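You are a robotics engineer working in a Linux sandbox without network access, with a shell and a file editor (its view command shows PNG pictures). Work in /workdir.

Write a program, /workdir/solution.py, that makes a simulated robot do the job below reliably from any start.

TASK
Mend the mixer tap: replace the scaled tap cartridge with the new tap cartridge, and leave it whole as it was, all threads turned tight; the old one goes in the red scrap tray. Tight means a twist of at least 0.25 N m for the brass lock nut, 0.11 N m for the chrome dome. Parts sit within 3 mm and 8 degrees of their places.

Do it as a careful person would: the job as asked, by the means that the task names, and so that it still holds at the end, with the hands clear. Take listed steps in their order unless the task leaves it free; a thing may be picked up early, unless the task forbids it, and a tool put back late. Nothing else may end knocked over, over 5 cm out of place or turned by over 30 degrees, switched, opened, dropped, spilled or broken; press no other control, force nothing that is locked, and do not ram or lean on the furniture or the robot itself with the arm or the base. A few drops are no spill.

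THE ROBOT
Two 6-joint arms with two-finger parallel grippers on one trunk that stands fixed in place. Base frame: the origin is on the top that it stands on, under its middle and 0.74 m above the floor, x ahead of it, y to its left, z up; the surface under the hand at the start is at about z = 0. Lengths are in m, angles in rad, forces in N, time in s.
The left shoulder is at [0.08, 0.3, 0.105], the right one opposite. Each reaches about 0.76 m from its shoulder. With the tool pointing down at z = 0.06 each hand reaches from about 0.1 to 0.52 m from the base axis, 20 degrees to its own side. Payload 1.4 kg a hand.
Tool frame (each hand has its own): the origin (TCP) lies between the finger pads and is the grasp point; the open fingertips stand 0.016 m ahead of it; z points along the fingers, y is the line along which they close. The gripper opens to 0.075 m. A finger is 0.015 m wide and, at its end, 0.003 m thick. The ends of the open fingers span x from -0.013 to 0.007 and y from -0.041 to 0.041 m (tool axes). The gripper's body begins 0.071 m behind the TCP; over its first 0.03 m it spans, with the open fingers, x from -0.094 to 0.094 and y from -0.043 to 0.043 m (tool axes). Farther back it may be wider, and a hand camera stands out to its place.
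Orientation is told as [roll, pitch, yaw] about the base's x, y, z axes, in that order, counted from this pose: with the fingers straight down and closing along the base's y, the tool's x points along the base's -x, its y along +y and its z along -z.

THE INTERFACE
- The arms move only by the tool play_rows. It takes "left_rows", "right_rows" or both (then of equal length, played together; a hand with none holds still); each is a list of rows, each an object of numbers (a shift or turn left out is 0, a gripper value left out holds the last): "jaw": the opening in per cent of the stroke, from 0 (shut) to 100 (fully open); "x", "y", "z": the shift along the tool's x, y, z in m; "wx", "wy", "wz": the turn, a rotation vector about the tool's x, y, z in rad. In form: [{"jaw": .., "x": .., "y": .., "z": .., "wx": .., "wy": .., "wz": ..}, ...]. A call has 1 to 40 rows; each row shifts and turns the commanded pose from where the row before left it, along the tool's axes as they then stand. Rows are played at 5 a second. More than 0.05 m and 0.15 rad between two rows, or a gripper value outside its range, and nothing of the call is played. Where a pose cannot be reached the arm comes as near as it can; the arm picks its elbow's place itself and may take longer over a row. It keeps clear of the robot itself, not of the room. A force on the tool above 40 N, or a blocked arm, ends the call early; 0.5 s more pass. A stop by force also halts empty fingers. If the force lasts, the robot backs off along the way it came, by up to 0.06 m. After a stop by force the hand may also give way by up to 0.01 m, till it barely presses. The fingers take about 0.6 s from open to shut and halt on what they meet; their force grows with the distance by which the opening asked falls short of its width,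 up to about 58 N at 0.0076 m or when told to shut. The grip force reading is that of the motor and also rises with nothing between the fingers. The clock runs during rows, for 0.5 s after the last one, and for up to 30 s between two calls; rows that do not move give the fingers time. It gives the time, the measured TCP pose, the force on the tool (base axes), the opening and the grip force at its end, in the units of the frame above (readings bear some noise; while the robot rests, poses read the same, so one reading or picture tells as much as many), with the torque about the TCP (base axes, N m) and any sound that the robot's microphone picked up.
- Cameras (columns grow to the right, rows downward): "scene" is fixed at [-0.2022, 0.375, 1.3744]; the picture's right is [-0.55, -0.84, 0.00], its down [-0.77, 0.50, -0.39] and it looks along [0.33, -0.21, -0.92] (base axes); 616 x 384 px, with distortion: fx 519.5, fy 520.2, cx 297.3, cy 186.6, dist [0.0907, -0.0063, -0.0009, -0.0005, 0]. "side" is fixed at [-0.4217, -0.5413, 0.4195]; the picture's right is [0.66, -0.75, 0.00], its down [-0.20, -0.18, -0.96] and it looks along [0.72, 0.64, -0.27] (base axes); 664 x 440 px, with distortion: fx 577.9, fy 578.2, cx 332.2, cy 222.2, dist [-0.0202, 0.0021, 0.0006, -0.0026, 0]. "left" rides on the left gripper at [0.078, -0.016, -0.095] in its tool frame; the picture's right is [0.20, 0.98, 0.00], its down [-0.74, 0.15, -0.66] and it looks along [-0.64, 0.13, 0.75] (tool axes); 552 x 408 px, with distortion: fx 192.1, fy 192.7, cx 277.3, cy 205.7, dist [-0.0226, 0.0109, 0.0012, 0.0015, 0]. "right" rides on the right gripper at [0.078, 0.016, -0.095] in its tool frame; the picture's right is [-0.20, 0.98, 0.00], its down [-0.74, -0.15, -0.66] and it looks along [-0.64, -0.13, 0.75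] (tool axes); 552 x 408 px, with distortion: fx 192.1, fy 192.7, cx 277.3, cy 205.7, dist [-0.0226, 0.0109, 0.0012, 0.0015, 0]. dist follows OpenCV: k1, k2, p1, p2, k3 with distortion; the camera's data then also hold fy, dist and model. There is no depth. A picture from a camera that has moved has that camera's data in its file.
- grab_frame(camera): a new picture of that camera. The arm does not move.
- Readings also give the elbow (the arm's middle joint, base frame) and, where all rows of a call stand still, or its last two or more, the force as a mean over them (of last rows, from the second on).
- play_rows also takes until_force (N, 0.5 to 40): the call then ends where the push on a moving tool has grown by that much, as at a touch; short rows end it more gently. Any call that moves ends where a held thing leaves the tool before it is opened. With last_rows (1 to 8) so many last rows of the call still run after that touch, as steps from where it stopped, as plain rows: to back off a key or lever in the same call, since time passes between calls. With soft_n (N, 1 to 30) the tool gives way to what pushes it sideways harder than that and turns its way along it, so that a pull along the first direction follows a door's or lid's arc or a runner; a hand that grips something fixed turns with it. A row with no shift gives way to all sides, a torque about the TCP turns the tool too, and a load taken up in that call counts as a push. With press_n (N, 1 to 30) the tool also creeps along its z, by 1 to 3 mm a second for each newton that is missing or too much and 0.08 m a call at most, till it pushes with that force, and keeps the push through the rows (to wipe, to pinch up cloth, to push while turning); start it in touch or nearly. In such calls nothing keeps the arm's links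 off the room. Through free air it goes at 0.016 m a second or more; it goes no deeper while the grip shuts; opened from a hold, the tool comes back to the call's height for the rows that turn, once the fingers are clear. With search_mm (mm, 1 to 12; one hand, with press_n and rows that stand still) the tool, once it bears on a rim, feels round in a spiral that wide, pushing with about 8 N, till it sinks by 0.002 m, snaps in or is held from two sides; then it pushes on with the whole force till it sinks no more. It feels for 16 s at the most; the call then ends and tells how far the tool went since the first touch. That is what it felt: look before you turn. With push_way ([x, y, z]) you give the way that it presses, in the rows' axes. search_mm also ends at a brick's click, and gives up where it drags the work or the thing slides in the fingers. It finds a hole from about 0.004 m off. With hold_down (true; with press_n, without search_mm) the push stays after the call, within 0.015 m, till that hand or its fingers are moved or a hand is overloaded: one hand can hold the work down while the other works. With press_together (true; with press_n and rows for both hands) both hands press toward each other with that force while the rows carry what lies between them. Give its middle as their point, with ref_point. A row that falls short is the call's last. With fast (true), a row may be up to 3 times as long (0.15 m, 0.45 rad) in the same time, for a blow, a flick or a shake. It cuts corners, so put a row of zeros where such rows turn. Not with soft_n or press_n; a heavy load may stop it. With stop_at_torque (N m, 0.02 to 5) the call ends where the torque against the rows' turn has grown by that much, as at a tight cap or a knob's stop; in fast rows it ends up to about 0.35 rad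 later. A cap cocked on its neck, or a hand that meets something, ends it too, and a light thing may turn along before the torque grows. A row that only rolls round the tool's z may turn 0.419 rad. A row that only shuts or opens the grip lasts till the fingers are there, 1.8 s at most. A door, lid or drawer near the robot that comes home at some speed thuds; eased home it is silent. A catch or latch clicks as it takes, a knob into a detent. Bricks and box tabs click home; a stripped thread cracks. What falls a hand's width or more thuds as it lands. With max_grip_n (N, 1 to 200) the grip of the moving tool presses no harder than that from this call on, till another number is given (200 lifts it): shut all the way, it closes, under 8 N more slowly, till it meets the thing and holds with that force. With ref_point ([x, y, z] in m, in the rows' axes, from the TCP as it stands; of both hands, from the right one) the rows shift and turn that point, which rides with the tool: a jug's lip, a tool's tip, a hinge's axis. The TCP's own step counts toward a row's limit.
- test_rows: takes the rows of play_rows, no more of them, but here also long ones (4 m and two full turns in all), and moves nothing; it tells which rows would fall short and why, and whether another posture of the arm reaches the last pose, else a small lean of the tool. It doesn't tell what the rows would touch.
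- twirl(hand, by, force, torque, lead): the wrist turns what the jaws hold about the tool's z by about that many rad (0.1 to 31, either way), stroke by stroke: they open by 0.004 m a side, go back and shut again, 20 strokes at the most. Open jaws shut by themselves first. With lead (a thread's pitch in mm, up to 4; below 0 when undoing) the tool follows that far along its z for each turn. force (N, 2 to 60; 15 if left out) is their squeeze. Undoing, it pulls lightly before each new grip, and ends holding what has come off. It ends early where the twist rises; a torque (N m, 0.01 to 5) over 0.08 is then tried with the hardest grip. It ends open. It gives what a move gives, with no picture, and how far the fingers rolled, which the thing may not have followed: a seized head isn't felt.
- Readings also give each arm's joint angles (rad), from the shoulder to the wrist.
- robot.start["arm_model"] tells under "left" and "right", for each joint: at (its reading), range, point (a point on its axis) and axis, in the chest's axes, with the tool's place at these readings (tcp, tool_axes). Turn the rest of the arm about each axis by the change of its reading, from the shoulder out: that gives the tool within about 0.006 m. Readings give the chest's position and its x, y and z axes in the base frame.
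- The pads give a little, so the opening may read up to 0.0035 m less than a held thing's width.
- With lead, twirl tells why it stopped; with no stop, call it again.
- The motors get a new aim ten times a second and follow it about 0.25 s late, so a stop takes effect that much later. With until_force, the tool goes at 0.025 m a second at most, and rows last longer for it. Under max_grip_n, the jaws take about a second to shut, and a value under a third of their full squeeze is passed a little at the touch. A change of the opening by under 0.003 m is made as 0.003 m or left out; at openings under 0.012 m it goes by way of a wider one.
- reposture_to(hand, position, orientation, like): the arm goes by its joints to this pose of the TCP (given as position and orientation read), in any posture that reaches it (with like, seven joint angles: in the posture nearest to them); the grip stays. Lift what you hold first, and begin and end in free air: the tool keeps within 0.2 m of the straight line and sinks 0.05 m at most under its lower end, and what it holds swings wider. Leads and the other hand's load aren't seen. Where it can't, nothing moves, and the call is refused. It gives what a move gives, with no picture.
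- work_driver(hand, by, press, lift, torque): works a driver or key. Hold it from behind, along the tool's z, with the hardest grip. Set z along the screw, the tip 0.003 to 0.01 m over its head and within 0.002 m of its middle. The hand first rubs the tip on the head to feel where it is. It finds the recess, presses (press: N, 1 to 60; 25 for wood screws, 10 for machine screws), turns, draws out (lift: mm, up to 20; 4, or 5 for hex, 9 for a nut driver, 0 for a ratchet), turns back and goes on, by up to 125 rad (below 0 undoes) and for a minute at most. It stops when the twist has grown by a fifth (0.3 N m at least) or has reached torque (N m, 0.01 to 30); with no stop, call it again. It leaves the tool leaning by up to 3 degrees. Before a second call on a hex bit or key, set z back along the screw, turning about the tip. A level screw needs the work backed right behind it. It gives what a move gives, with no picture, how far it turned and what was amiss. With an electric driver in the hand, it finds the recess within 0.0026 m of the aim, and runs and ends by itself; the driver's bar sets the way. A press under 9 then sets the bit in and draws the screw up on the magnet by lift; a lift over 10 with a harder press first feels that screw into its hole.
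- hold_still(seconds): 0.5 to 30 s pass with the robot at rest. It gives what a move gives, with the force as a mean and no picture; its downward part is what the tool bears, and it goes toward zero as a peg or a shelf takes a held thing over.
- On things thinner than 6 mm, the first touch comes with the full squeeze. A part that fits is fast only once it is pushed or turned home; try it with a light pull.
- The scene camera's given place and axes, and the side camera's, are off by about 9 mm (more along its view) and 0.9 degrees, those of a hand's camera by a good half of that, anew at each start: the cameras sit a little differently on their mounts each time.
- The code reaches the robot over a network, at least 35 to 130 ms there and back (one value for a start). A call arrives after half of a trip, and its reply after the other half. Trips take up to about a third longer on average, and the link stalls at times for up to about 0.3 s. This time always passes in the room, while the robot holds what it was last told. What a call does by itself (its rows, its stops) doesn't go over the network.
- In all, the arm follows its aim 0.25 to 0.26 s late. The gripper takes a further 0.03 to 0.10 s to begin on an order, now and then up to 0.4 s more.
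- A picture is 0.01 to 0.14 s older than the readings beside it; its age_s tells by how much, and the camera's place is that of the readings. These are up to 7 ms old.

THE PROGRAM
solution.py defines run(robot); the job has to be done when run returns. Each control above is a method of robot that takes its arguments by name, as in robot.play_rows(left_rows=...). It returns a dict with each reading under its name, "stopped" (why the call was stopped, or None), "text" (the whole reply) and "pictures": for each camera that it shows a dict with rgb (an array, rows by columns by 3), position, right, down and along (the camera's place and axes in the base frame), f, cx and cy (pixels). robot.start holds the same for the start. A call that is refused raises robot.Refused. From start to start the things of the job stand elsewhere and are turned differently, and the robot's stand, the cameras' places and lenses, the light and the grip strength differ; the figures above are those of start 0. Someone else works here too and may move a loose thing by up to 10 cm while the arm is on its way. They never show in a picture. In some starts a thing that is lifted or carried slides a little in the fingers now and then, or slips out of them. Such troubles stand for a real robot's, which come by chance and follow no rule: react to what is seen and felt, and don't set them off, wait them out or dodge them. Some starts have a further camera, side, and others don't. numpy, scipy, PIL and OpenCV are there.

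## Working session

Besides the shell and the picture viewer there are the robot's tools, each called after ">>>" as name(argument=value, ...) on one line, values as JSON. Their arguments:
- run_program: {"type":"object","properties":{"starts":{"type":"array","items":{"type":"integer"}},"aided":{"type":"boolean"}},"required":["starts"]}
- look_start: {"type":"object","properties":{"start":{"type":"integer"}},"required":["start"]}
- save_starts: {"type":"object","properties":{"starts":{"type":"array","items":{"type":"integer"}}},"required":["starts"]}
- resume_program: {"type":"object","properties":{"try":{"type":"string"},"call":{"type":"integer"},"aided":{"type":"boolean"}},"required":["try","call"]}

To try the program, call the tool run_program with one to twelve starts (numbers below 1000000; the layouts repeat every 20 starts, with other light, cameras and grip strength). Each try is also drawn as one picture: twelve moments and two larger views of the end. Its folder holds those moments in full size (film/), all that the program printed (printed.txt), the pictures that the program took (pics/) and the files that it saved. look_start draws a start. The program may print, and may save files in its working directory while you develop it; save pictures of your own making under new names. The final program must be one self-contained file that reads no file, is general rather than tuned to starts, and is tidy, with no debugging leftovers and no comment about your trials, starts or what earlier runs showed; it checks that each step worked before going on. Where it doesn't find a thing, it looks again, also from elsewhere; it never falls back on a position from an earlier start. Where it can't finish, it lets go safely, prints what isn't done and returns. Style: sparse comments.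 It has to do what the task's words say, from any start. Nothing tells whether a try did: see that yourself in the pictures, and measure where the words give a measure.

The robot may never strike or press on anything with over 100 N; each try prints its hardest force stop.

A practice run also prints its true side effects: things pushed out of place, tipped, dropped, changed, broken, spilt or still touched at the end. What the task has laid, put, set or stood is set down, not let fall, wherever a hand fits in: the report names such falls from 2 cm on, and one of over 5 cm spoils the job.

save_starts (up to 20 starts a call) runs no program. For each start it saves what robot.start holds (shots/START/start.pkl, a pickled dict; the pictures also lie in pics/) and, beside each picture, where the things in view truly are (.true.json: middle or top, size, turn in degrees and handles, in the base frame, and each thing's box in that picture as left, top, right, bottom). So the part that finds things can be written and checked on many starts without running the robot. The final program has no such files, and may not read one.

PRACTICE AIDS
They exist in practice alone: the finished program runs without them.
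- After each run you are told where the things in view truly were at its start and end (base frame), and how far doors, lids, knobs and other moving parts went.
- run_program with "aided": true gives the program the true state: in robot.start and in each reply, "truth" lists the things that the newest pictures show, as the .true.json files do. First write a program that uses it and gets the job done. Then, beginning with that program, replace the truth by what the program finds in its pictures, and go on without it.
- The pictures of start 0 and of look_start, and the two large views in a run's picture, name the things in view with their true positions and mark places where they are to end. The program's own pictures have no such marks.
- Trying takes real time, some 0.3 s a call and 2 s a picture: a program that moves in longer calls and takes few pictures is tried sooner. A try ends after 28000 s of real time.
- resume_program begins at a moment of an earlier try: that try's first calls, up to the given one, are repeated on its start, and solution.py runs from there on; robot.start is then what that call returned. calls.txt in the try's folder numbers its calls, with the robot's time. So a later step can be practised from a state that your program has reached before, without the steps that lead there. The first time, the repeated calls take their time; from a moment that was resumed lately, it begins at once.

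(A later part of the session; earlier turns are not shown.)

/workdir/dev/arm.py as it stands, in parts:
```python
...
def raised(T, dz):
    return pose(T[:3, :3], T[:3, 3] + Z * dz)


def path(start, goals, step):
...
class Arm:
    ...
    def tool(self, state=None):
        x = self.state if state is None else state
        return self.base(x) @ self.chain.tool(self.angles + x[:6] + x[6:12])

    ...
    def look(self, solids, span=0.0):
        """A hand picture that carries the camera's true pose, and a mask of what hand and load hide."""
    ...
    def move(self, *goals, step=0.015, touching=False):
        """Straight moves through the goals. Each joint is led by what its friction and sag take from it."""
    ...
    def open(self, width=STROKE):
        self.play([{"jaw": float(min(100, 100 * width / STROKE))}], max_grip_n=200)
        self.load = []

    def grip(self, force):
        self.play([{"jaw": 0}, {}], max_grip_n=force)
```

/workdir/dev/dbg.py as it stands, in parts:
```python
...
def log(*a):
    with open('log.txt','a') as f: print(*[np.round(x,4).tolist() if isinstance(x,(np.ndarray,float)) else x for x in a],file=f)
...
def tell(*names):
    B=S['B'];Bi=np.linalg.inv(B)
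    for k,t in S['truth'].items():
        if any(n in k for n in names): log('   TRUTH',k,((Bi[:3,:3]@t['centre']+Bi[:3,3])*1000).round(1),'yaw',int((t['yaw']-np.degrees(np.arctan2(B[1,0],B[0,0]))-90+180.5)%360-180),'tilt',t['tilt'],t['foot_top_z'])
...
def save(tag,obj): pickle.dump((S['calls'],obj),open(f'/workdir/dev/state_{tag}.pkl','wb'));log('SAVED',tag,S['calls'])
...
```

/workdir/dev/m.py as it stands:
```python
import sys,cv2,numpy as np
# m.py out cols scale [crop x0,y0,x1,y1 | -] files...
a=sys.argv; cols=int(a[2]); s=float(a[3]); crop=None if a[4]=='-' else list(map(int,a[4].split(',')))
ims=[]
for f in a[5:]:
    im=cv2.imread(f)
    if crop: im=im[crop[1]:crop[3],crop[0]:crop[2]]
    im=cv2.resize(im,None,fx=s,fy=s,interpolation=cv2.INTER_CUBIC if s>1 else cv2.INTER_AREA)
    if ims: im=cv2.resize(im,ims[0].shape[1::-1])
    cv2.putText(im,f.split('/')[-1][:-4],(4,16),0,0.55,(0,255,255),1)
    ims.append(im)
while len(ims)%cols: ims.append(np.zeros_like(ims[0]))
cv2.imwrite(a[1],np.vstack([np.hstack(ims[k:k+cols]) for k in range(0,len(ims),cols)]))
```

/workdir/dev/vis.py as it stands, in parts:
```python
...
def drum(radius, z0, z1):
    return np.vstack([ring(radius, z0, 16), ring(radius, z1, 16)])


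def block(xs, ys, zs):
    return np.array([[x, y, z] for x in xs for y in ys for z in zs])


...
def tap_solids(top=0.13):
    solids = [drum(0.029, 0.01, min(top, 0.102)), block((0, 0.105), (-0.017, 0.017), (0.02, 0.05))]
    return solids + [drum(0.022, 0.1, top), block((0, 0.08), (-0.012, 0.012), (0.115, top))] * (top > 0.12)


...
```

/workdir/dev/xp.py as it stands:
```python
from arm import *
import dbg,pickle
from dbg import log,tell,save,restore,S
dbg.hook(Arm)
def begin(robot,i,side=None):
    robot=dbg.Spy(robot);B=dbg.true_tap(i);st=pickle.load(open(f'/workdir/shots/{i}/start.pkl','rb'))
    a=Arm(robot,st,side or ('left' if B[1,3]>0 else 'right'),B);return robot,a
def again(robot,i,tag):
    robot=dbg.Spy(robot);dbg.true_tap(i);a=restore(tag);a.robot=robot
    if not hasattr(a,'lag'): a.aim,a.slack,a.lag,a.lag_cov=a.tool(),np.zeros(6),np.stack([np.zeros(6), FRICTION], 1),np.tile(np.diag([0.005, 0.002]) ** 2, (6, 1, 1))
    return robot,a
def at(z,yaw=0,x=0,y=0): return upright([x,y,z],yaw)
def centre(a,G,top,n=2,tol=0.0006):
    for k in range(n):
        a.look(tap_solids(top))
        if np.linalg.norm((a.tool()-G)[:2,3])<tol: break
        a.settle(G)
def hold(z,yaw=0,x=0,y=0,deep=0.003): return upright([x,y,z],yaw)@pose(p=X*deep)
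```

```bash
cd /workdir; dev/lg 023 | grep -v -E "settle|centre|LOOK|regrip" | sed 's/ M \[[^ ]* [^ ]* / Mz[/; s/ r [a-z/]*move t[0-9.]*//; s/ lag \[[^]]*\]//; s/ tilt\[[^]]*\]//; s/p\[[^]]*\]//; s/F \[[^]]*\]//; s/ w 0.*//' | awk '/^roll/{printf " %s;",$3;next}{printf "%s%s",$0,(/TRUTH|SAVED/?"\n":"")}' | sed 's/[0-9][0-9][0-9]  yaw/ /g' | cut -c1-900
```

```text
 85.6  Mz[-0.03] 0.2  Mz[0.03] 14.9  Mz[-0.02] 14.6  Mz[0.0]133 r grip t145.6  yaw15.2  Mz[-0.03]   TRUTH nut [-0.0 0.0 84.0] yaw 0 tilt 0 [0.072 0.096]
 15.5  Mz[-0.09] -1.1956; 16.9  Mz[-0.18] -1.346; 18.5  Mz[-0.1] -1.2882; 20.2  Mz[-0.1] -1.0477; 21.5  Mz[-0.04] -1.214; 23.3  Mz[-0.06] -1.0006;   TRUTH nut [-0.0 0.0 84.0] yaw 8 tilt 0 [0.072 0.096]
 26.5  Mz[-0.08] -0.767; 32.5  Mz[-0.09] -0.7431; 38.4  Mz[-0.08] -0.8903; 44.4  Mz[-0.08] -0.906; 50.8  Mz[-0.04] -0.7447; 56.3  Mz[-0.03] -1.114; 62.3  Mz[-0.07] -0.9687;   TRUTH nut [-0.0 0.0 84.0] yaw 48 tilt 0 [0.072 0.096]
 57.9  Mz[0.05] 1.0137; 54.9  Mz[0.04] 1.0199; 51.7  Mz[0.05] 0.9061; 48.5  Mz[0.05] 0.7275; 45.8  Mz[0.07] 1.0026; 42.6  Mz[0.02] 0.762; 39.8  Mz[0.06] 0.978; 36.7  Mz[0.02] 0.8757; 33.6  Mz[0.03] 0.8139; 30.8  Mz[0.06] 0.7616; 27.6  Mz[0.06] 0.7815; 24.5  Mz[0.05] 0.7629; 21.7  Mz[0.03] 0.8465; 19.2  Mz[0.1] 1.3752; 16.7  Mz[0.12] 1.7249; 13.5  Mz[0.16] 1.6186; 10.9  Mz[0.21] 1.9599; 8.6  Mz[0.28] 2.5257; 6.0  Mz[0.34] 2.8408; 3.8  Mz[0.57] 3.4525; 1.4  Mz[0.64] 4.0726;   TRUTH nut [-0.0 0.0 84.0] yaw -9 tilt 0 [0.072 0.096]
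 1.8  Mz[-0.01] 1.0135; 2.0  Mz[-0.25] -1.4112; 3.0  Mz[-0.36] -3.2873; 6.0  Mz[-0.4] -3.2174; 9.9  Mz[-0.2] -2.4513; 13.5  Mz[-0.14] -2.0026; 16.6  Mz[-0.09] -1.8362; 20.2  Mz[-0.05] -1.2902; 23.5  Mz[-0.01] -1.0831; 26.5  Mz[-0.04] -1.0937; 29.2  Mz[-0.07] -1.3314; 32.1  Mz[-0.03] -1.336;   TRUTH nut [-0.0 0.0 84.0] yaw 20 tilt 0 [0.072 0.096]
```

```bash
cd /workdir
cat > solution.py <<'EOF'
import sys; sys.path.insert(0,'/workdir/dev')
from xp import *
def run(robot):
    robot,a=begin(robot,28)
    L=lambda top=0.13:a.look(tap_solids(top))
    a.move(raised(a.tool(),0.035));a.move(at(0.16,0));a.look(tap_solids(),0.03);a.move(at(0.16,1.0));L();a.move(at(0.155,0));L()
    G=hold(0.119,0);a.move(G);centre(a,G,0.13);a.grip(40);L();tell('lever')
    for z in (0.13,0.135,0.14,0.145,0.15): a.move(hold(z),step=0.005,touching=True)
    a.load=[drum(0.023,-0.012,0.02),block((-0.085,0),(-.012,.012),(-0.012,0.006))];L(0.12);tell('lever')
    save('p',a)
    for dx,dy,dyaw in ((0.003,0,0),(0,-0.002,0),(0,0,15),(0,0,8),(-0.0013,0,0),(0,0,4),(0,0,0)):
        y=np.radians(dyaw);log('TRY',dx,dy,dyaw);G=hold(0.142,y,dx,dy);a.move(G,step=0.005);centre(a,G,0.12);L(0.12);tell('lever')
        for z in (0.128,0.12):
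            a.move(hold(z,y,dx,dy),step=0.003,touching=True)
            if a.tool()[2,3]>z+0.003: break
        L();tell('lever')
        a.move(hold(0.145,y,dx,dy),step=0.005,touching=True)
    a.move(hold(0.12),step=0.003,touching=True)
    for z in (0.115,0.11,0.105,0.1,0.095,0.09,0.085): a.move(hold(z),step=0.003,touching=True)
    L();tell('lever');a.move(hold(0.119),touching=True);a.move(hold(0.126),touching=True);L();tell('lever')
    a.move(hold(0.119),touching=True);a.open();a.move(at(0.16));L();tell('lever')
EOF
```

```text
(no output)
```

>>> run_program(starts=[28], aided=true)

```text
start 28: the program ran to its end; ended at 108 s after 133 calls; force stops 0; side effects: none; picture: runs/024_start28/film.png
truly, at the start (base frame, m): new tap cartridge middle [0.145, -0.155, 0.032], turned 96.0 degrees; chrome dome middle [0.267, -0.173, 0.085], turned 95.0 degrees; tap lever middle [0.296, -0.171, 0.117], turned 95.0 degrees; red scrap tray top [0.152, 0.123, 0.004], turned -117.0 degrees; red scrap tray middle [0.152, 0.123, 0.014], turned 63.0 degrees
truly, at the end (base frame, m): new tap cartridge middle [0.145, -0.155, 0.032], turned 96.0 degrees; chrome dome middle [0.267, -0.173, 0.085], turned 95.0 degrees; tap lever middle [0.296, -0.171, 0.117], turned 94.0 degrees; red scrap tray top [0.152, 0.123, 0.004], turned -117.0 degrees; red scrap tray middle [0.152, 0.123, 0.014], turned 63.0 degrees; leaflet middle [-0.137, -0.354, 0.133], turned 95.0 degrees
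```

```bash
cd /workdir; dev/lg 024 | grep -v -E "settle|centre|LOOK|regrip" | sed 's/ M \[[^ ]* [^ ]* / Mz[/; s/ r move t[0-9.]*//; s/ lag \[[^]]*\]//;  s/chrome //' | cut -c1-200
```

```text
1 p[121.0 -133.1 149.1] tilt[0.2 0.5] yaw-5.0 F [-2.9 -0.1 -0.6] Mz[-0.02] w 0.0749 0.1 right hand out of reach approached as far as the arm can: row 3 (row 3: 
2 p[-3.0 -0.0 161.1] tilt[-1.4 -0.4] yaw-0.2 F [0.2 -0.2 0.3] Mz[0.0] w 0.0749 0.2
4 p[-0.3 -0.1 160.5] tilt[-0.2 0.1] yaw57.2 F [2.0 1.3 1.4] Mz[-0.02] w 0.0749 0.0
6 p[-0.1 -1.6 154.8] tilt[-0.2 -0.1] yaw0.5 F [2.0 0.7 0.9] Mz[0.04] w 0.0749 0.0
8 p[-4.3 1.2 121.2] tilt[0.0 0.1] yaw-0.4 F [1.4 -0.5 0.9] Mz[0.0] w 0.0749 0.1
15 r grip t16.1 p[-2.5 0.1 120.4] tilt[0.5 0.3] yaw-0.1 F [0.1 0.7 -1.1] Mz[0.03] w 0.0411 36.3
   TRUTH tap lever [29.1 -0.5 117.0] yaw 0 tilt 0 [0.103 0.13]
17 p[-3.2 -0.5 121.2] tilt[0.0 0.0] yaw-0.2 F [-3.1 -1.7 -12.0] Mz[0.04] w 0.0411 35.8
18 p[-2.4 0.3 134.6] tilt[0.0 0.0] yaw-0.2 F [-1.0 -0.2 -2.2] Mz[0.03] w 0.0411 36.1 heard: pop
19 p[-1.8 0.2 141.5] tilt[0.1 0.1] yaw-0.2 F [-1.0 -1.2 -2.0] Mz[0.01] w 0.0411 36.1
20 p[-2.1 0.3 144.0] tilt[0.1 0.1] yaw-0.2 F [-1.1 -1.2 -2.9] Mz[0.0] w 0.0411 36.7
21 p[-1.8 0.2 149.7] tilt[0.1 0.1] yaw-0.1 F [-0.6 -1.0 -2.1] Mz[0.0] w 0.0411 36.7
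   TRUTH tap lever [29.2 0.5 146.0] yaw 0 tilt 0 [0.132 0.16]
SAVED p 22
TRY 0.003 0 0
23 p[1.7 0.1 141.6] tilt[0.2 0.1] yaw0.2 F [-0.1 -0.2 -0.3] Mz[-0.06] w 0.0411 36.0
   TRUTH tap lever [31.1 0.3 138.0] yaw 0 tilt 0 [0.124 0.151]
36 p[-2.1 0.3 128.6] tilt[-0.6 -0.1] yaw0.1 F [1.2 -0.2 -1.1] Mz[0.03] w 0.0411 36.3
37 p[-2.4 0.7 121.9] tilt[-0.5 -0.0] yaw0.1 F [1.5 0.3 3.5] Mz[0.02] w 0.0411 36.1
   TRUTH tap lever [29.1 -0.5 118.0] yaw 0 tilt 0 [0.104 0.132]
39 p[-0.4 0.4 145.4] tilt[-0.1 0.0] yaw-0.1 F [-1.3 -0.4 -1.8] Mz[-0.01] w 0.0411 36.3
TRY 0 -0.002 0
40 p[-3.5 -2.0 142.5] tilt[-0.1 -0.0] yaw-0.2 F [2.5 1.9 -0.3] Mz[0.0] w 0.0411 36.1
   TRUTH tap lever [28.0 -1.4 137.0] yaw 0 tilt 0 [0.124 0.151]
51 p[-2.7 -0.7 129.6] tilt[0.1 0.2] yaw-0.1 F [0.6 2.2 0.0] Mz[0.02] w 0.0411 36.4
52 p[-2.9 -0.8 121.9] tilt[0.2 0.3] yaw-0.1 F [1.4 1.9 1.9] Mz[-0.01] w 0.0411 36.6
   TRUTH tap lever [29.1 -0.5 118.0] yaw 0 tilt 0 [0.104 0.132]
54 p[-3.0 -1.8 144.1] tilt[0.2 0.1] yaw-0.2 F [-1.2 0.1 -2.9] Mz[-0.01] w 0.0411 36.2
TRY 0 0 15
55 p[-2.6 -2.8 142.4] tilt[0.1 0.0] yaw14.6 F [-0.9 0.1 -1.9] Mz[-0.02] w 0.0411 36.2
   TRUTH tap lever [27.8 7.6 138.0] yaw 15 tilt 0 [0.124 0.152]
61 p[-2.8 -1.0 135.3] tilt[0.4 0.2] yaw15.0 F [1.7 0.7 6.7] Mz[-0.04] w 0.0411 36.8
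   TRUTH tap lever [27.8 7.6 132.0] yaw 15 tilt 0 [0.118 0.146]
63 p[-1.8 -0.6 143.3] tilt[0.0 -0.0] yaw15.1 F [-2.1 -0.9 -2.5] Mz[0.02] w 0.0411 36.8
TRY 0 0 8
64 p[-1.8 0.9 141.2] tilt[0.1 0.0] yaw8.4 F [1.2 0.2 -1.6] Mz[0.01] w 0.0411 36.2
   TRUTH tap lever [29.4 3.4 139.0] yaw 8 tilt 0 [0.125 0.152]
74 p[-2.5 -0.1 135.0] tilt[0.8 0.4] yaw8.2 F [1.2 0.2 4.0] Mz[-0.03] w 0.0411 36.3
   TRUTH tap lever [28.4 3.5 131.0] yaw 8 tilt 1 [0.117 0.146]
76 p[-3.5 -0.4 148.6] tilt[0.7 0.3] yaw8.2 F [-0.2 -0.7 -2.8] Mz[0.0] w 0.0411 35.7
TRY -0.0013 0 0
77 p[-5.3 1.4 143.6] tilt[-0.2 -0.0] yaw0.5 F [0.8 1.0 -0.1] Mz[0.06] w 0.0411 36.7
   TRUTH tap lever [27.1 -0.4 138.0] yaw 0 tilt 0 [0.124 0.152]
89 p[-3.6 0.6 128.7] tilt[0.3 0.0] yaw-0.2 F [1.1 0.7 -0.1] Mz[0.02] w 0.0411 36.5
90 p[-3.1 0.4 121.7] tilt[0.5 0.1] yaw-0.2 F [1.7 -0.5 3.8] Mz[0.04] w 0.0411 36.0
   TRUTH tap lever [28.1 -0.4 118.0] yaw 0 tilt 1 [0.104 0.132]
92 p[-4.0 0.0 146.1] tilt[0.4 -0.0] yaw-0.0 F [-0.9 -0.5 -3.3] Mz[0.02] w 0.0411 36.3
TRY 0 0 4
93 p[-2.4 -0.6 141.6] tilt[0.2 0.2] yaw4.0 F [0.6 -0.2 0.1] Mz[0.0] w 0.0411 36.3
   TRUTH tap lever [27.3 2.6 137.0] yaw 4 tilt 0 [0.124 0.151]
103 p[-2.9 0.1 130.4] tilt[-0.1 -0.2] yaw3.8 F [-0.7 0.2 0.0] Mz[0.01] w 0.0411 35.8
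104 p[-3.1 0.1 122.1] tilt[0.1 -0.2] yaw3.8 F [0.3 0.2 3.2] Mz[-0.02] w 0.0411 36.1
   TRUTH tap lever [28.2 1.5 118.0] yaw 3 tilt 0 [0.104 0.132]
106 p[-1.5 0.5 145.6] tilt[0.2 -0.2] yaw3.9 F [-1.8 -1.2 -2.4] Mz[-0.02] w 0.0411 36.3
TRY 0 0 0
107 p[-2.6 2.1 143.3] tilt[0.3 -0.1] yaw0.4 F [-0.5 1.5 -0.6] Mz[0.03] w 0.0411 36.1
   TRUTH tap lever [28.1 -0.4 137.0] yaw 0 tilt 0 [0.124 0.151]
114 p[-3.1 -0.5 127.8] tilt[-0.2 -0.0] yaw-0.2 F [0.9 0.9 0.3] Mz[-0.01] w 0.0411 36.1
115 p[-3.1 -0.5 121.8] tilt[0.1 0.1] yaw-0.3 F [1.4 1.7 3.0] Mz[-0.04] w 0.0411 36.5
   TRUTH tap lever [28.1 -0.4 118.0] yaw 0 tilt 0 [0.104 0.132]
117 p[-1.0 0.4 144.6] tilt[0.4 0.3] yaw-0.0 F [-2.7 -0.4 -2.8] Mz[-0.03] w 0.0411 36.2
118 p[-2.9 -0.5 121.7] tilt[-0.1 0.1] yaw-0.2 F [1.1 0.8 2.5] Mz[0.01] w 0.0411 36.2
119 p[-3.2 -0.6 121.3] tilt[0.5 0.5] yaw-0.1 F [1.7 2.1 6.7] Mz[-0.01] w 0.0411 36.1
120 p[-3.2 -0.3 120.8] tilt[0.8 0.6] yaw-0.3 F [1.6 0.2 10.7] Mz[-0.01] w 0.0411 36.3
121 p[-3.3 -0.2 120.5] tilt[1.0 0.7] yaw-0.1 F [1.2 -0.1 14.5] Mz[-0.03] w 0.0411 36.3
122 p[-3.1 -0.3 119.2] tilt[1.4 1.2] yaw-0.2 F [0.8 1.9 18.2] Mz[-0.07] w 0.0413 35.9 heard: snap
123 p[-3.1 -0.0 118.5] tilt[2.1 1.6] yaw-0.3 F [1.0 1.2 21.9] Mz[-0.07] w 0.0413 37.3
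124 p[-3.3 0.4 117.8] tilt[2.1 1.6] yaw-0.3 F [1.0 0.8 23.8] Mz[-0.08] w 0.0416 33.0
125 p[-4.3 -0.4 116.5] tilt[2.2 1.6] yaw-0.5 F [1.6 1.7 26.9] Mz[-0.07] w 0.0416 33.4
   TRUTH tap lever [29.1 -0.5 117.0] yaw 0 tilt 0 [0.103 0.13]
127 p[-2.1 -0.4 123.1] tilt[1.3 1.2] yaw-0.2 F [-2.3 -0.7 -3.5] Mz[0.01] w 0.0413 32.9
128 p[-2.4 -0.1 123.7] tilt[0.3 0.7] yaw-0.1 F [-1.6 -1.3 -8.6] Mz[0.1] w 0.0413 32.0
   TRUTH tap lever [29.1 -0.5 117.0] yaw 0 tilt 0 [0.103 0.13]
130 p[-1.7 0.3 119.8] tilt[0.2 0.9] yaw-0.2 F [2.1 0.8 1.0] Mz[0.03] w 0.0413 32.2
131 r open t106.8 p[-1.9 -0.1 119.9] tilt[0.3 0.8] yaw-0.3 F [1.3 0.1 0.7] Mz[-0.02] w 0.0749 0.1
132 p[0.4 0.7 161.7] tilt[0.2 0.7] yaw0.2 F [-1.8 -1.6 -1.9] Mz[0.04] w 0.0749 0.0
   TRUTH tap lever [29.1 -0.5 117.0] yaw 0 tilt 0 [0.103 0.13]
```

```bash
cd /workdir
ls shots/16/pics shots/1/pics shots/14/pics | head -50; python3 dev/m.py v/a.png 2 1 - shots/16/pics/000_scene.png shots/14/pics/000_scene.png shots/1/pics/000_scene.png shots/9/pics/000_scene.png $(ls shots/{16,36,56,76}/pics/000_side.png 2>/dev/null | head -1) start0/pics/000_side.png
```

```text
shots/1/pics:
000_left.json
000_left.png
000_left.true.json
000_right.json
000_right.png
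000_right.true.json
000_scene.json
000_scene.png
000_scene.true.json
000_side.json
000_side.png
000_side.true.json

shots/14/pics:
000_left.json
000_left.png
000_left.true.json
000_right.json
000_right.png
000_right.true.json
000_scene.json
000_scene.png
000_scene.true.json
000_side.json
000_side.png
000_side.true.json

shots/16/pics:
000_left.json
000_left.png
000_left.true.json
000_right.json
000_right.png
000_right.true.json
000_scene.json
000_scene.png
000_scene.true.json
000_side.json
000_side.png
000_side.true.json
```

View /workdir/v/a.png

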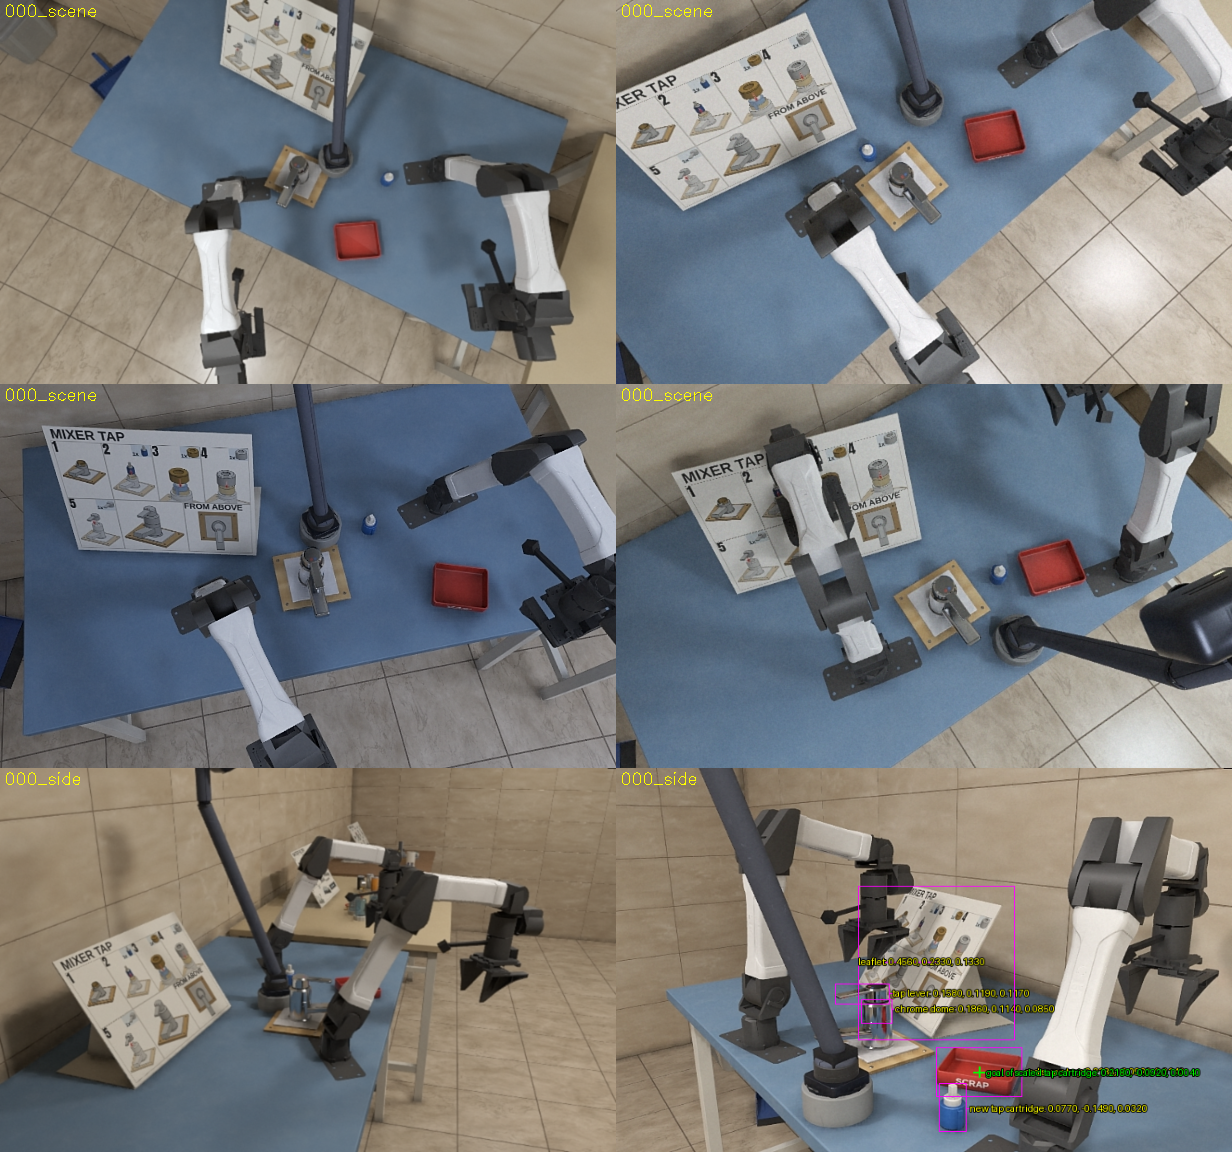

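```bash
cd /workdir; ls; ls dev; wc -l dev/*.py
```

```text
dev
pics
runs
shots
solution.py
start0
v
__pycache__
arm.py
board.py
boardD.pkl
cal.pkl
cal.py
cam.py
dbg.py
ex.py
fing.pkl
fing.py
kin.py
lg
m.py
mv.py
s2.py
show.py
state_a.pkl
state_b.pkl
state_c.pkl
state_d.pkl
state_e.pkl
state_f.pkl
state_g.pkl
state_h.pkl
state_i.pkl
state_j.pkl
state_k.pkl
state_l.pkl
state_m.pkl
state_n.pkl
state_o.pkl
state_p.pkl
survey.py
t.py
vis.py
xp.py
z.py
  151 dev/arm.py
   44 dev/board.py
   47 dev/cal.py
   36 dev/cam.py
   42 dev/dbg.py
   92 dev/ex.py
   63 dev/fing.py
   45 dev/kin.py
   13 dev/m.py
   35 dev/mv.py
   15 dev/s2.py
   17 dev/show.py
   18 dev/survey.py
    5 dev/t.py
  260 dev/vis.py
   18 dev/xp.py
    5 dev/z.py
  906 total
```

```bash
cd /workdir; cat dev/vis.py
```

```text
import numpy as np
import cv2
from scipy.linalg import block_diag
from scipy.spatial.transform import Rotation

X, Y, Z = np.eye(3)
DOWN = np.diag([-1.0, 1.0, -1.0])


def turn(v):
    return cv2.Rodrigues(np.asarray(v, float).reshape(3))[0]


def turn_of(R):
    return Rotation.from_matrix(R).as_rotvec()


def pose(R=np.eye(3), p=(0, 0, 0)):
    T = np.eye(4)
    T[:3, :3], T[:3, 3] = R, p
    return T


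def twist(x):
    return pose(turn(x[3:6]), x[:3])


def inv(T):
    return pose(T[:3, :3].T, -T[:3, :3].T @ T[:3, 3])


def put(T, P):
    return np.asarray(P, float) @ T[:3, :3].T + T[:3, 3]


def wrap(a):
    return (a + np.pi) % (2 * np.pi) - np.pi


def unit(v):
    v = np.asarray(v, float)
    return v / np.maximum(np.linalg.norm(v, axis=-1, keepdims=True), 1e-12)


def solve(residual, x, root, centre, soft=1.0, rounds=5):
    """Robust Gauss-Newton. The prior has its mean at centre and the covariance root @ root.T."""
    root = np.diag(root) if np.ndim(root) == 1 else root
    u = np.linalg.solve(root, x - centre)
    for _ in range(rounds):
        x = centre + root @ u
        r = residual(x)
        J = np.stack([(residual(x + d * 1e-3) - r) * 1e3 for d in root.T], 1)
        w = 1 / (1 + (r / soft) ** 2)
        H = J.T @ (J * w[:, None]) + np.eye(len(u))
        u = u - np.linalg.solve(H, J.T @ (w * r) + u)
    return centre + root @ u, root @ np.linalg.solve(H, root.T)


class View:
    def __init__(self, picture):
        self.rgb = np.asarray(picture["rgb"], np.float32)
        self.smooth = cv2.GaussianBlur(self.rgb, (0, 0), 0.7)
        u, _, vt = np.linalg.svd(np.array([picture["right"], picture["down"], picture["along"]], float).T)
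        self.pose = pose(u @ vt, picture["position"])
        self.f = np.array([picture["f"], picture.get("fy", picture["f"])], float)
        self.c = np.array([picture["cx"], picture["cy"]], float)
        self.k = np.array(picture.get("dist", np.zeros(5)), float)
        self.size = np.array(self.rgb.shape[1::-1])

    def pixels(self, P, camera=None):
        camera = self.pose if camera is None else camera
        q = (np.asarray(P, float) - camera[:3, 3]) @ camera[:3, :3]
        depth = np.maximum(q[..., 2], 1e-3)
        x, y, k = q[..., 0] / depth, q[..., 1] / depth, self.k
        r2 = np.minimum(x * x + y * y, 4.0)
        g = 1 + r2 * (k[0] + r2 * (k[1] + r2 * k[4]))
        return np.stack([x * g + 2 * k[2] * x * y + k[3] * (r2 + 2 * x * x),
                         y * g + 2 * k[3] * x * y + k[2] * (r2 + 2 * y * y)], -1) * self.f + self.c

    def on_level(self, uv, z):
        uv = np.asarray(uv, float)
        K = np.array([[self.f[0], 0, self.c[0]], [0, self.f[1], self.c[1]], [0, 0, 1]])
        n = cv2.undistortPoints(uv.reshape(-1, 1, 2), K, self.k).reshape(uv.shape)
        d = np.concatenate([n, np.ones_like(n[..., :1])], -1) @ self.pose[:3, :3].T
        return self.pose[:3, 3] + d * ((z - self.pose[2, 3]) / np.minimum(d[..., 2:], -1e-3))

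    def inside(self, uv, margin=2):
        return np.all((uv > margin) & (uv < self.size - 1 - margin), -1)

    def sample(self, uv, image=None):
        image = self.smooth if image is None else image
        flat = np.clip(uv, -5, 3000).astype(np.float32).reshape(-1, 2)
        grid = np.resize(flat, (-(-len(flat) // 512), 512, 2))
        out = cv2.remap(image, grid, None, cv2.INTER_LINEAR, borderMode=cv2.BORDER_REPLICATE)
        return out.reshape(-1, *image.shape[2:])[:len(flat)].reshape(*uv.shape[:-1], *image.shape[2:])

    def edges(self, uv, normal, tint, reach, least=2.0):
        """Offset along each normal to the strongest colour step of the given tint (zero: any)."""
        t = np.arange(-reach - 1, reach + 1.01, 0.5)
        along = normal[:, ::-1] * [1, -1]
        strip = sum(self.sample((uv + along * s)[:, None] + normal[:, None] * t[:, None]) for s in (-0.8, 0, 0.8)) / 3
        step = strip[:, 2:] - strip[:, :-2]
        score = np.where(np.any(tint, 1)[:, None], np.einsum("ntc,nc->nt", step, tint), np.linalg.norm(step, axis=2))
        t = t[1:-1]
        peak = (score[:, 1:-1] >= score[:, :-2]) & (score[:, 1:-1] > score[:, 2:])
        best = np.argmax(peak * score[:, 1:-1] * (1 - 0.4 * (t[1:-1] / reach) ** 2), 1) + 1
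        i = np.arange(len(uv))
        a, b, c = score[i, best - 1], score[i, best], score[i, best + 1]
        offset = t[best] + 0.25 * (a - c) / np.minimum(a - 2 * b + c, -1e-6)
        return offset, peak[i, best - 1] & (b > least) & self.inside(uv)


class Outline:
    """Edge samples of a model: points, tangents, outward directions and the colour step going out."""

    def __init__(self):
        self.P = self.T = self.N = self.tint = np.zeros((0, 3))

    def add(self, P, T, N, tint):
        parts = np.broadcast_arrays(P, T, N, unit(tint))
        self.P, self.T, self.N, self.tint = (np.vstack(p) for p in zip((self.P, self.T, self.N, self.tint), parts))
        return self

    def line(self, a, b, out, tint, count):
        a, b = np.array(a, float), np.array(b, float)
        return self.add(a + (b - a) * ((np.arange(count) + 0.5) / count)[:, None], unit(b - a), out, tint)

    def seen(self, view, camera):
        uv = view.pixels(self.P, camera)
        n = unit(view.pixels(self.P + self.T * 1e-4, camera) - uv)[:, ::-1] * [1, -1]
        return uv, n * np.sign(np.sum(n * (view.pixels(self.P + self.N * 1e-4, camera) - uv), 1))[:, None]


def ring(radius, z, count=24):
    a = np.arange(count) * 2 * np.pi / count
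    return np.stack([radius * np.cos(a), radius * np.sin(a), np.full(count, z)], 1)


def drum(radius, z0, z1):
    return np.vstack([ring(radius, z0, 16), ring(radius, z1, 16)])


def block(xs, ys, zs):
    return np.array([[x, y, z] for x in xs for y in ys for z in zs])


def shade(view, solids, camera, grow=2):
    """Mask of the pixels that convex solids cover."""
    mask = np.zeros(view.rgb.shape[:2], np.uint8)
    for P in solids:
        P = P[(P - camera[:3, 3]) @ camera[:3, 2] > 0.005]
        if len(P) > 2:
            cv2.fillConvexPoly(mask, cv2.convexHull(np.round(view.pixels(P, camera)).astype(np.int32)), 1)
    return cv2.dilate(mask, np.ones((2 * grow + 1,) * 2, np.uint8)).astype(np.float32)


def finger_outline(width):
    lines = [((0.0059, 0.0040, 0.011), (0.0060, 0.00736, -0.008), 1, 10),
             ((0.0063, 0.00954, -0.016), (0.0061, 0.02389, -0.050), 1, 20),
             ((-0.0097, 0.00005, 0.011), (-0.0510, 0.00269, -0.035), -1, 24)]
    outline = Outline()
    for s in (-1, 1):
        for a, b, out, count in lines:
            outline.line((a + Y * width / 2) * [1, s, 1], (b + Y * width / 2) * [1, s, 1], Y * s * out, (1, 1, 1), count)
    return outline


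def hand_solids(width):
    finger = np.array([[0.006, 0, 0.016], [0.006, 0.004, 0.016], [-0.006, 0, 0.016], [0.006, 0.026, -0.055],
                       [0.008, 0.026, -0.07], [0.008, 0, -0.07], [-0.075, 0.003, -0.06], [-0.07, 0.026, -0.07]])
    return [(finger + Y * width / 2) * [1, s, 1] for s in (-1, 1)] + [block((-0.09, 0.008), (-0.065, 0.065), (-0.13, -0.066))]


def fit_mount(shots):
    """The hand camera's true place in the tool frame, from the fingers' outline in (view, nominal, width) shots."""
    nominal, x = shots[0][1], np.zeros(6)
    spread = [0.0035, 0.0035, 0.007, 0.005, 0.005, 0.005]
    for reach in (14, 8, 4, 2):
        found = []
        for view, _, width in shots:
            outline = finger_outline(width)
            uv, n = outline.seen(view, nominal @ twist(x))
            offset, ok = view.edges(uv, n, outline.tint, reach)
            found.append((view, outline.P[ok], (uv + n * offset[:, None])[ok], n[ok]))

        def residual(x):
            return np.concatenate([np.sum((v.pixels(P, nominal @ twist(x)) - uv) * n, 1) for v, P, uv, n in found]) / 0.4
        x, _ = solve(residual, x, np.array(spread), np.zeros(6), soft=reach / 2)
    return nominal @ twist(x), np.sum(np.abs(residual(x)) < 1.5) / (len(shots) * len(outline.P))


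def yellowness(rgb):
    warm = (np.minimum(rgb[..., 0], 1.25 * rgb[..., 1]) + rgb[..., 1]) / 2
    return (warm - rgb[..., 2]) / (warm + rgb[..., 2] + 12)


def board_outline():
    """Eight edges of 30 samples each: the wooden board's, then the white plate's."""
    outline = Outline()
    for hx, hy, z, tint in ((0.07, 0.08, 0.0072, (-1, -0.45, 0.3)), (0.055, 0.055, 0.0122, (0.1, -0.3, -1))):
        for s in (-1, 1):
            outline.line((s * hx, 0.004 - hy, z), (s * hx, hy - 0.004, z), X * s, tint, 30)
            outline.line((0.004 - hx, s * hy, z), (hx - 0.004, s * hy, z), Y * s, tint, 30)
    return outline


def board_patches():
    """Points on the wood, on the plate and round the board, with the weight of yellowness at each."""
    def frame(hx, hy, z):
        t = np.linspace(-1, 1, 12)
        return np.array([[u * hx, s * hy, z] for u in t for s in (-1, 1)] + [[s * hx, u * hy, z] for u in t for s in (-1, 1)])
    P = [frame(0.0625, 0.062, 0.008), frame(0.0625, 0.073, 0.008), frame(0.047, 0.047, 0.011), frame(0.079, 0.089, 0.004)]
    return np.vstack(P), np.repeat([1.0, 1.0, -1.0, -1.0], 48)


def tap_solids(top=0.13):
    solids = [drum(0.029, 0.01, min(top, 0.102)), block((0, 0.105), (-0.017, 0.017), (0.02, 0.05))]
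    return solids + [drum(0.022, 0.1, top), block((0, 0.08), (-0.012, 0.012), (0.115, top))] * (top > 0.12)


def board_shift(view, camera, hand, solids, span):
    """Coarse search by colour: the camera pose, in the tap's frame, that lays the board on its picture."""
    P, weight = board_patches()
    image = np.where(hand > 0, np.nan, yellowness(view.smooth)).astype(np.float32)
    free = view.sample(view.pixels(P, camera), shade(view, solids, camera)) < 0.5
    steps = np.arange(-span, span + 1e-6, 0.004)
    shifts = block(steps, steps, [0])
    best = (-np.inf, np.eye(4))
    for yaw in (-0.08, 0, 0.08):
        for dz in (-0.012, 0, 0.012):
            uv = view.pixels(put(pose(turn(Z * yaw), Z * dz), P[free]) + shifts[:, None], camera)
            f = np.where(view.inside(uv), view.sample(uv, image), np.nan)
            seen, f = np.isfinite(f), np.nan_to_num(f)
            mean = f.sum(1, keepdims=True) / np.maximum(seen.sum(1, keepdims=True), 1)
            score = np.sum((f - mean) * seen * weight[free], 1)
            if score.max() > best[0]:
                best = (score.max(), pose(turn(Z * yaw), Z * dz + shifts[score.argmax()]))
    return inv(best[1]) @ camera


def fit_board(view, camera_of, first, centre, cov, hidden, solids, reaches):
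    """Fits a state x, with camera_of(x) in the tap's frame, to the board's edges. Gives x, its covariance,
    how many edge samples agree and how many should be in sight."""
    outline, n_state = board_outline(), len(centre)
    facing = np.sum((camera_of(first)[:3, 3] - outline.P) * outline.N, 1)[::30] > 0
    root = block_diag(np.linalg.cholesky(cov), np.diag(np.where(facing, 0.3, 0.12)))
    lean = np.repeat([0.15, -0.15], 4) + 0.2 * facing * (np.arange(8) < 4)
    x = np.r_[first, lean]
    for reach in reaches:
        camera = camera_of(x[:n_state])
        uv, n = outline.seen(view, camera)
        offset, ok = view.edges(uv, n, outline.tint, reach, 4)
        free = view.inside(uv) & (view.sample(uv, np.maximum(hidden, shade(view, solids, camera))) < 0.5)
        ok &= free
        P, target, n, edge = outline.P[ok], (uv + n * offset[:, None])[ok], n[ok], np.flatnonzero(ok) // 30

        def residual(x):
            return (np.sum((view.pixels(P, camera_of(x[:n_state])) - target) * n, 1) + x[n_state:][edge]) / 0.3
        x, posterior = solve(residual, x, root, np.r_[centre, lean], soft=reach * 0.7, rounds=3)
    return x[:n_state], posterior[:n_state, :n_state], int(np.sum(np.abs(residual(x)) < 2)), int(free.sum())
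```

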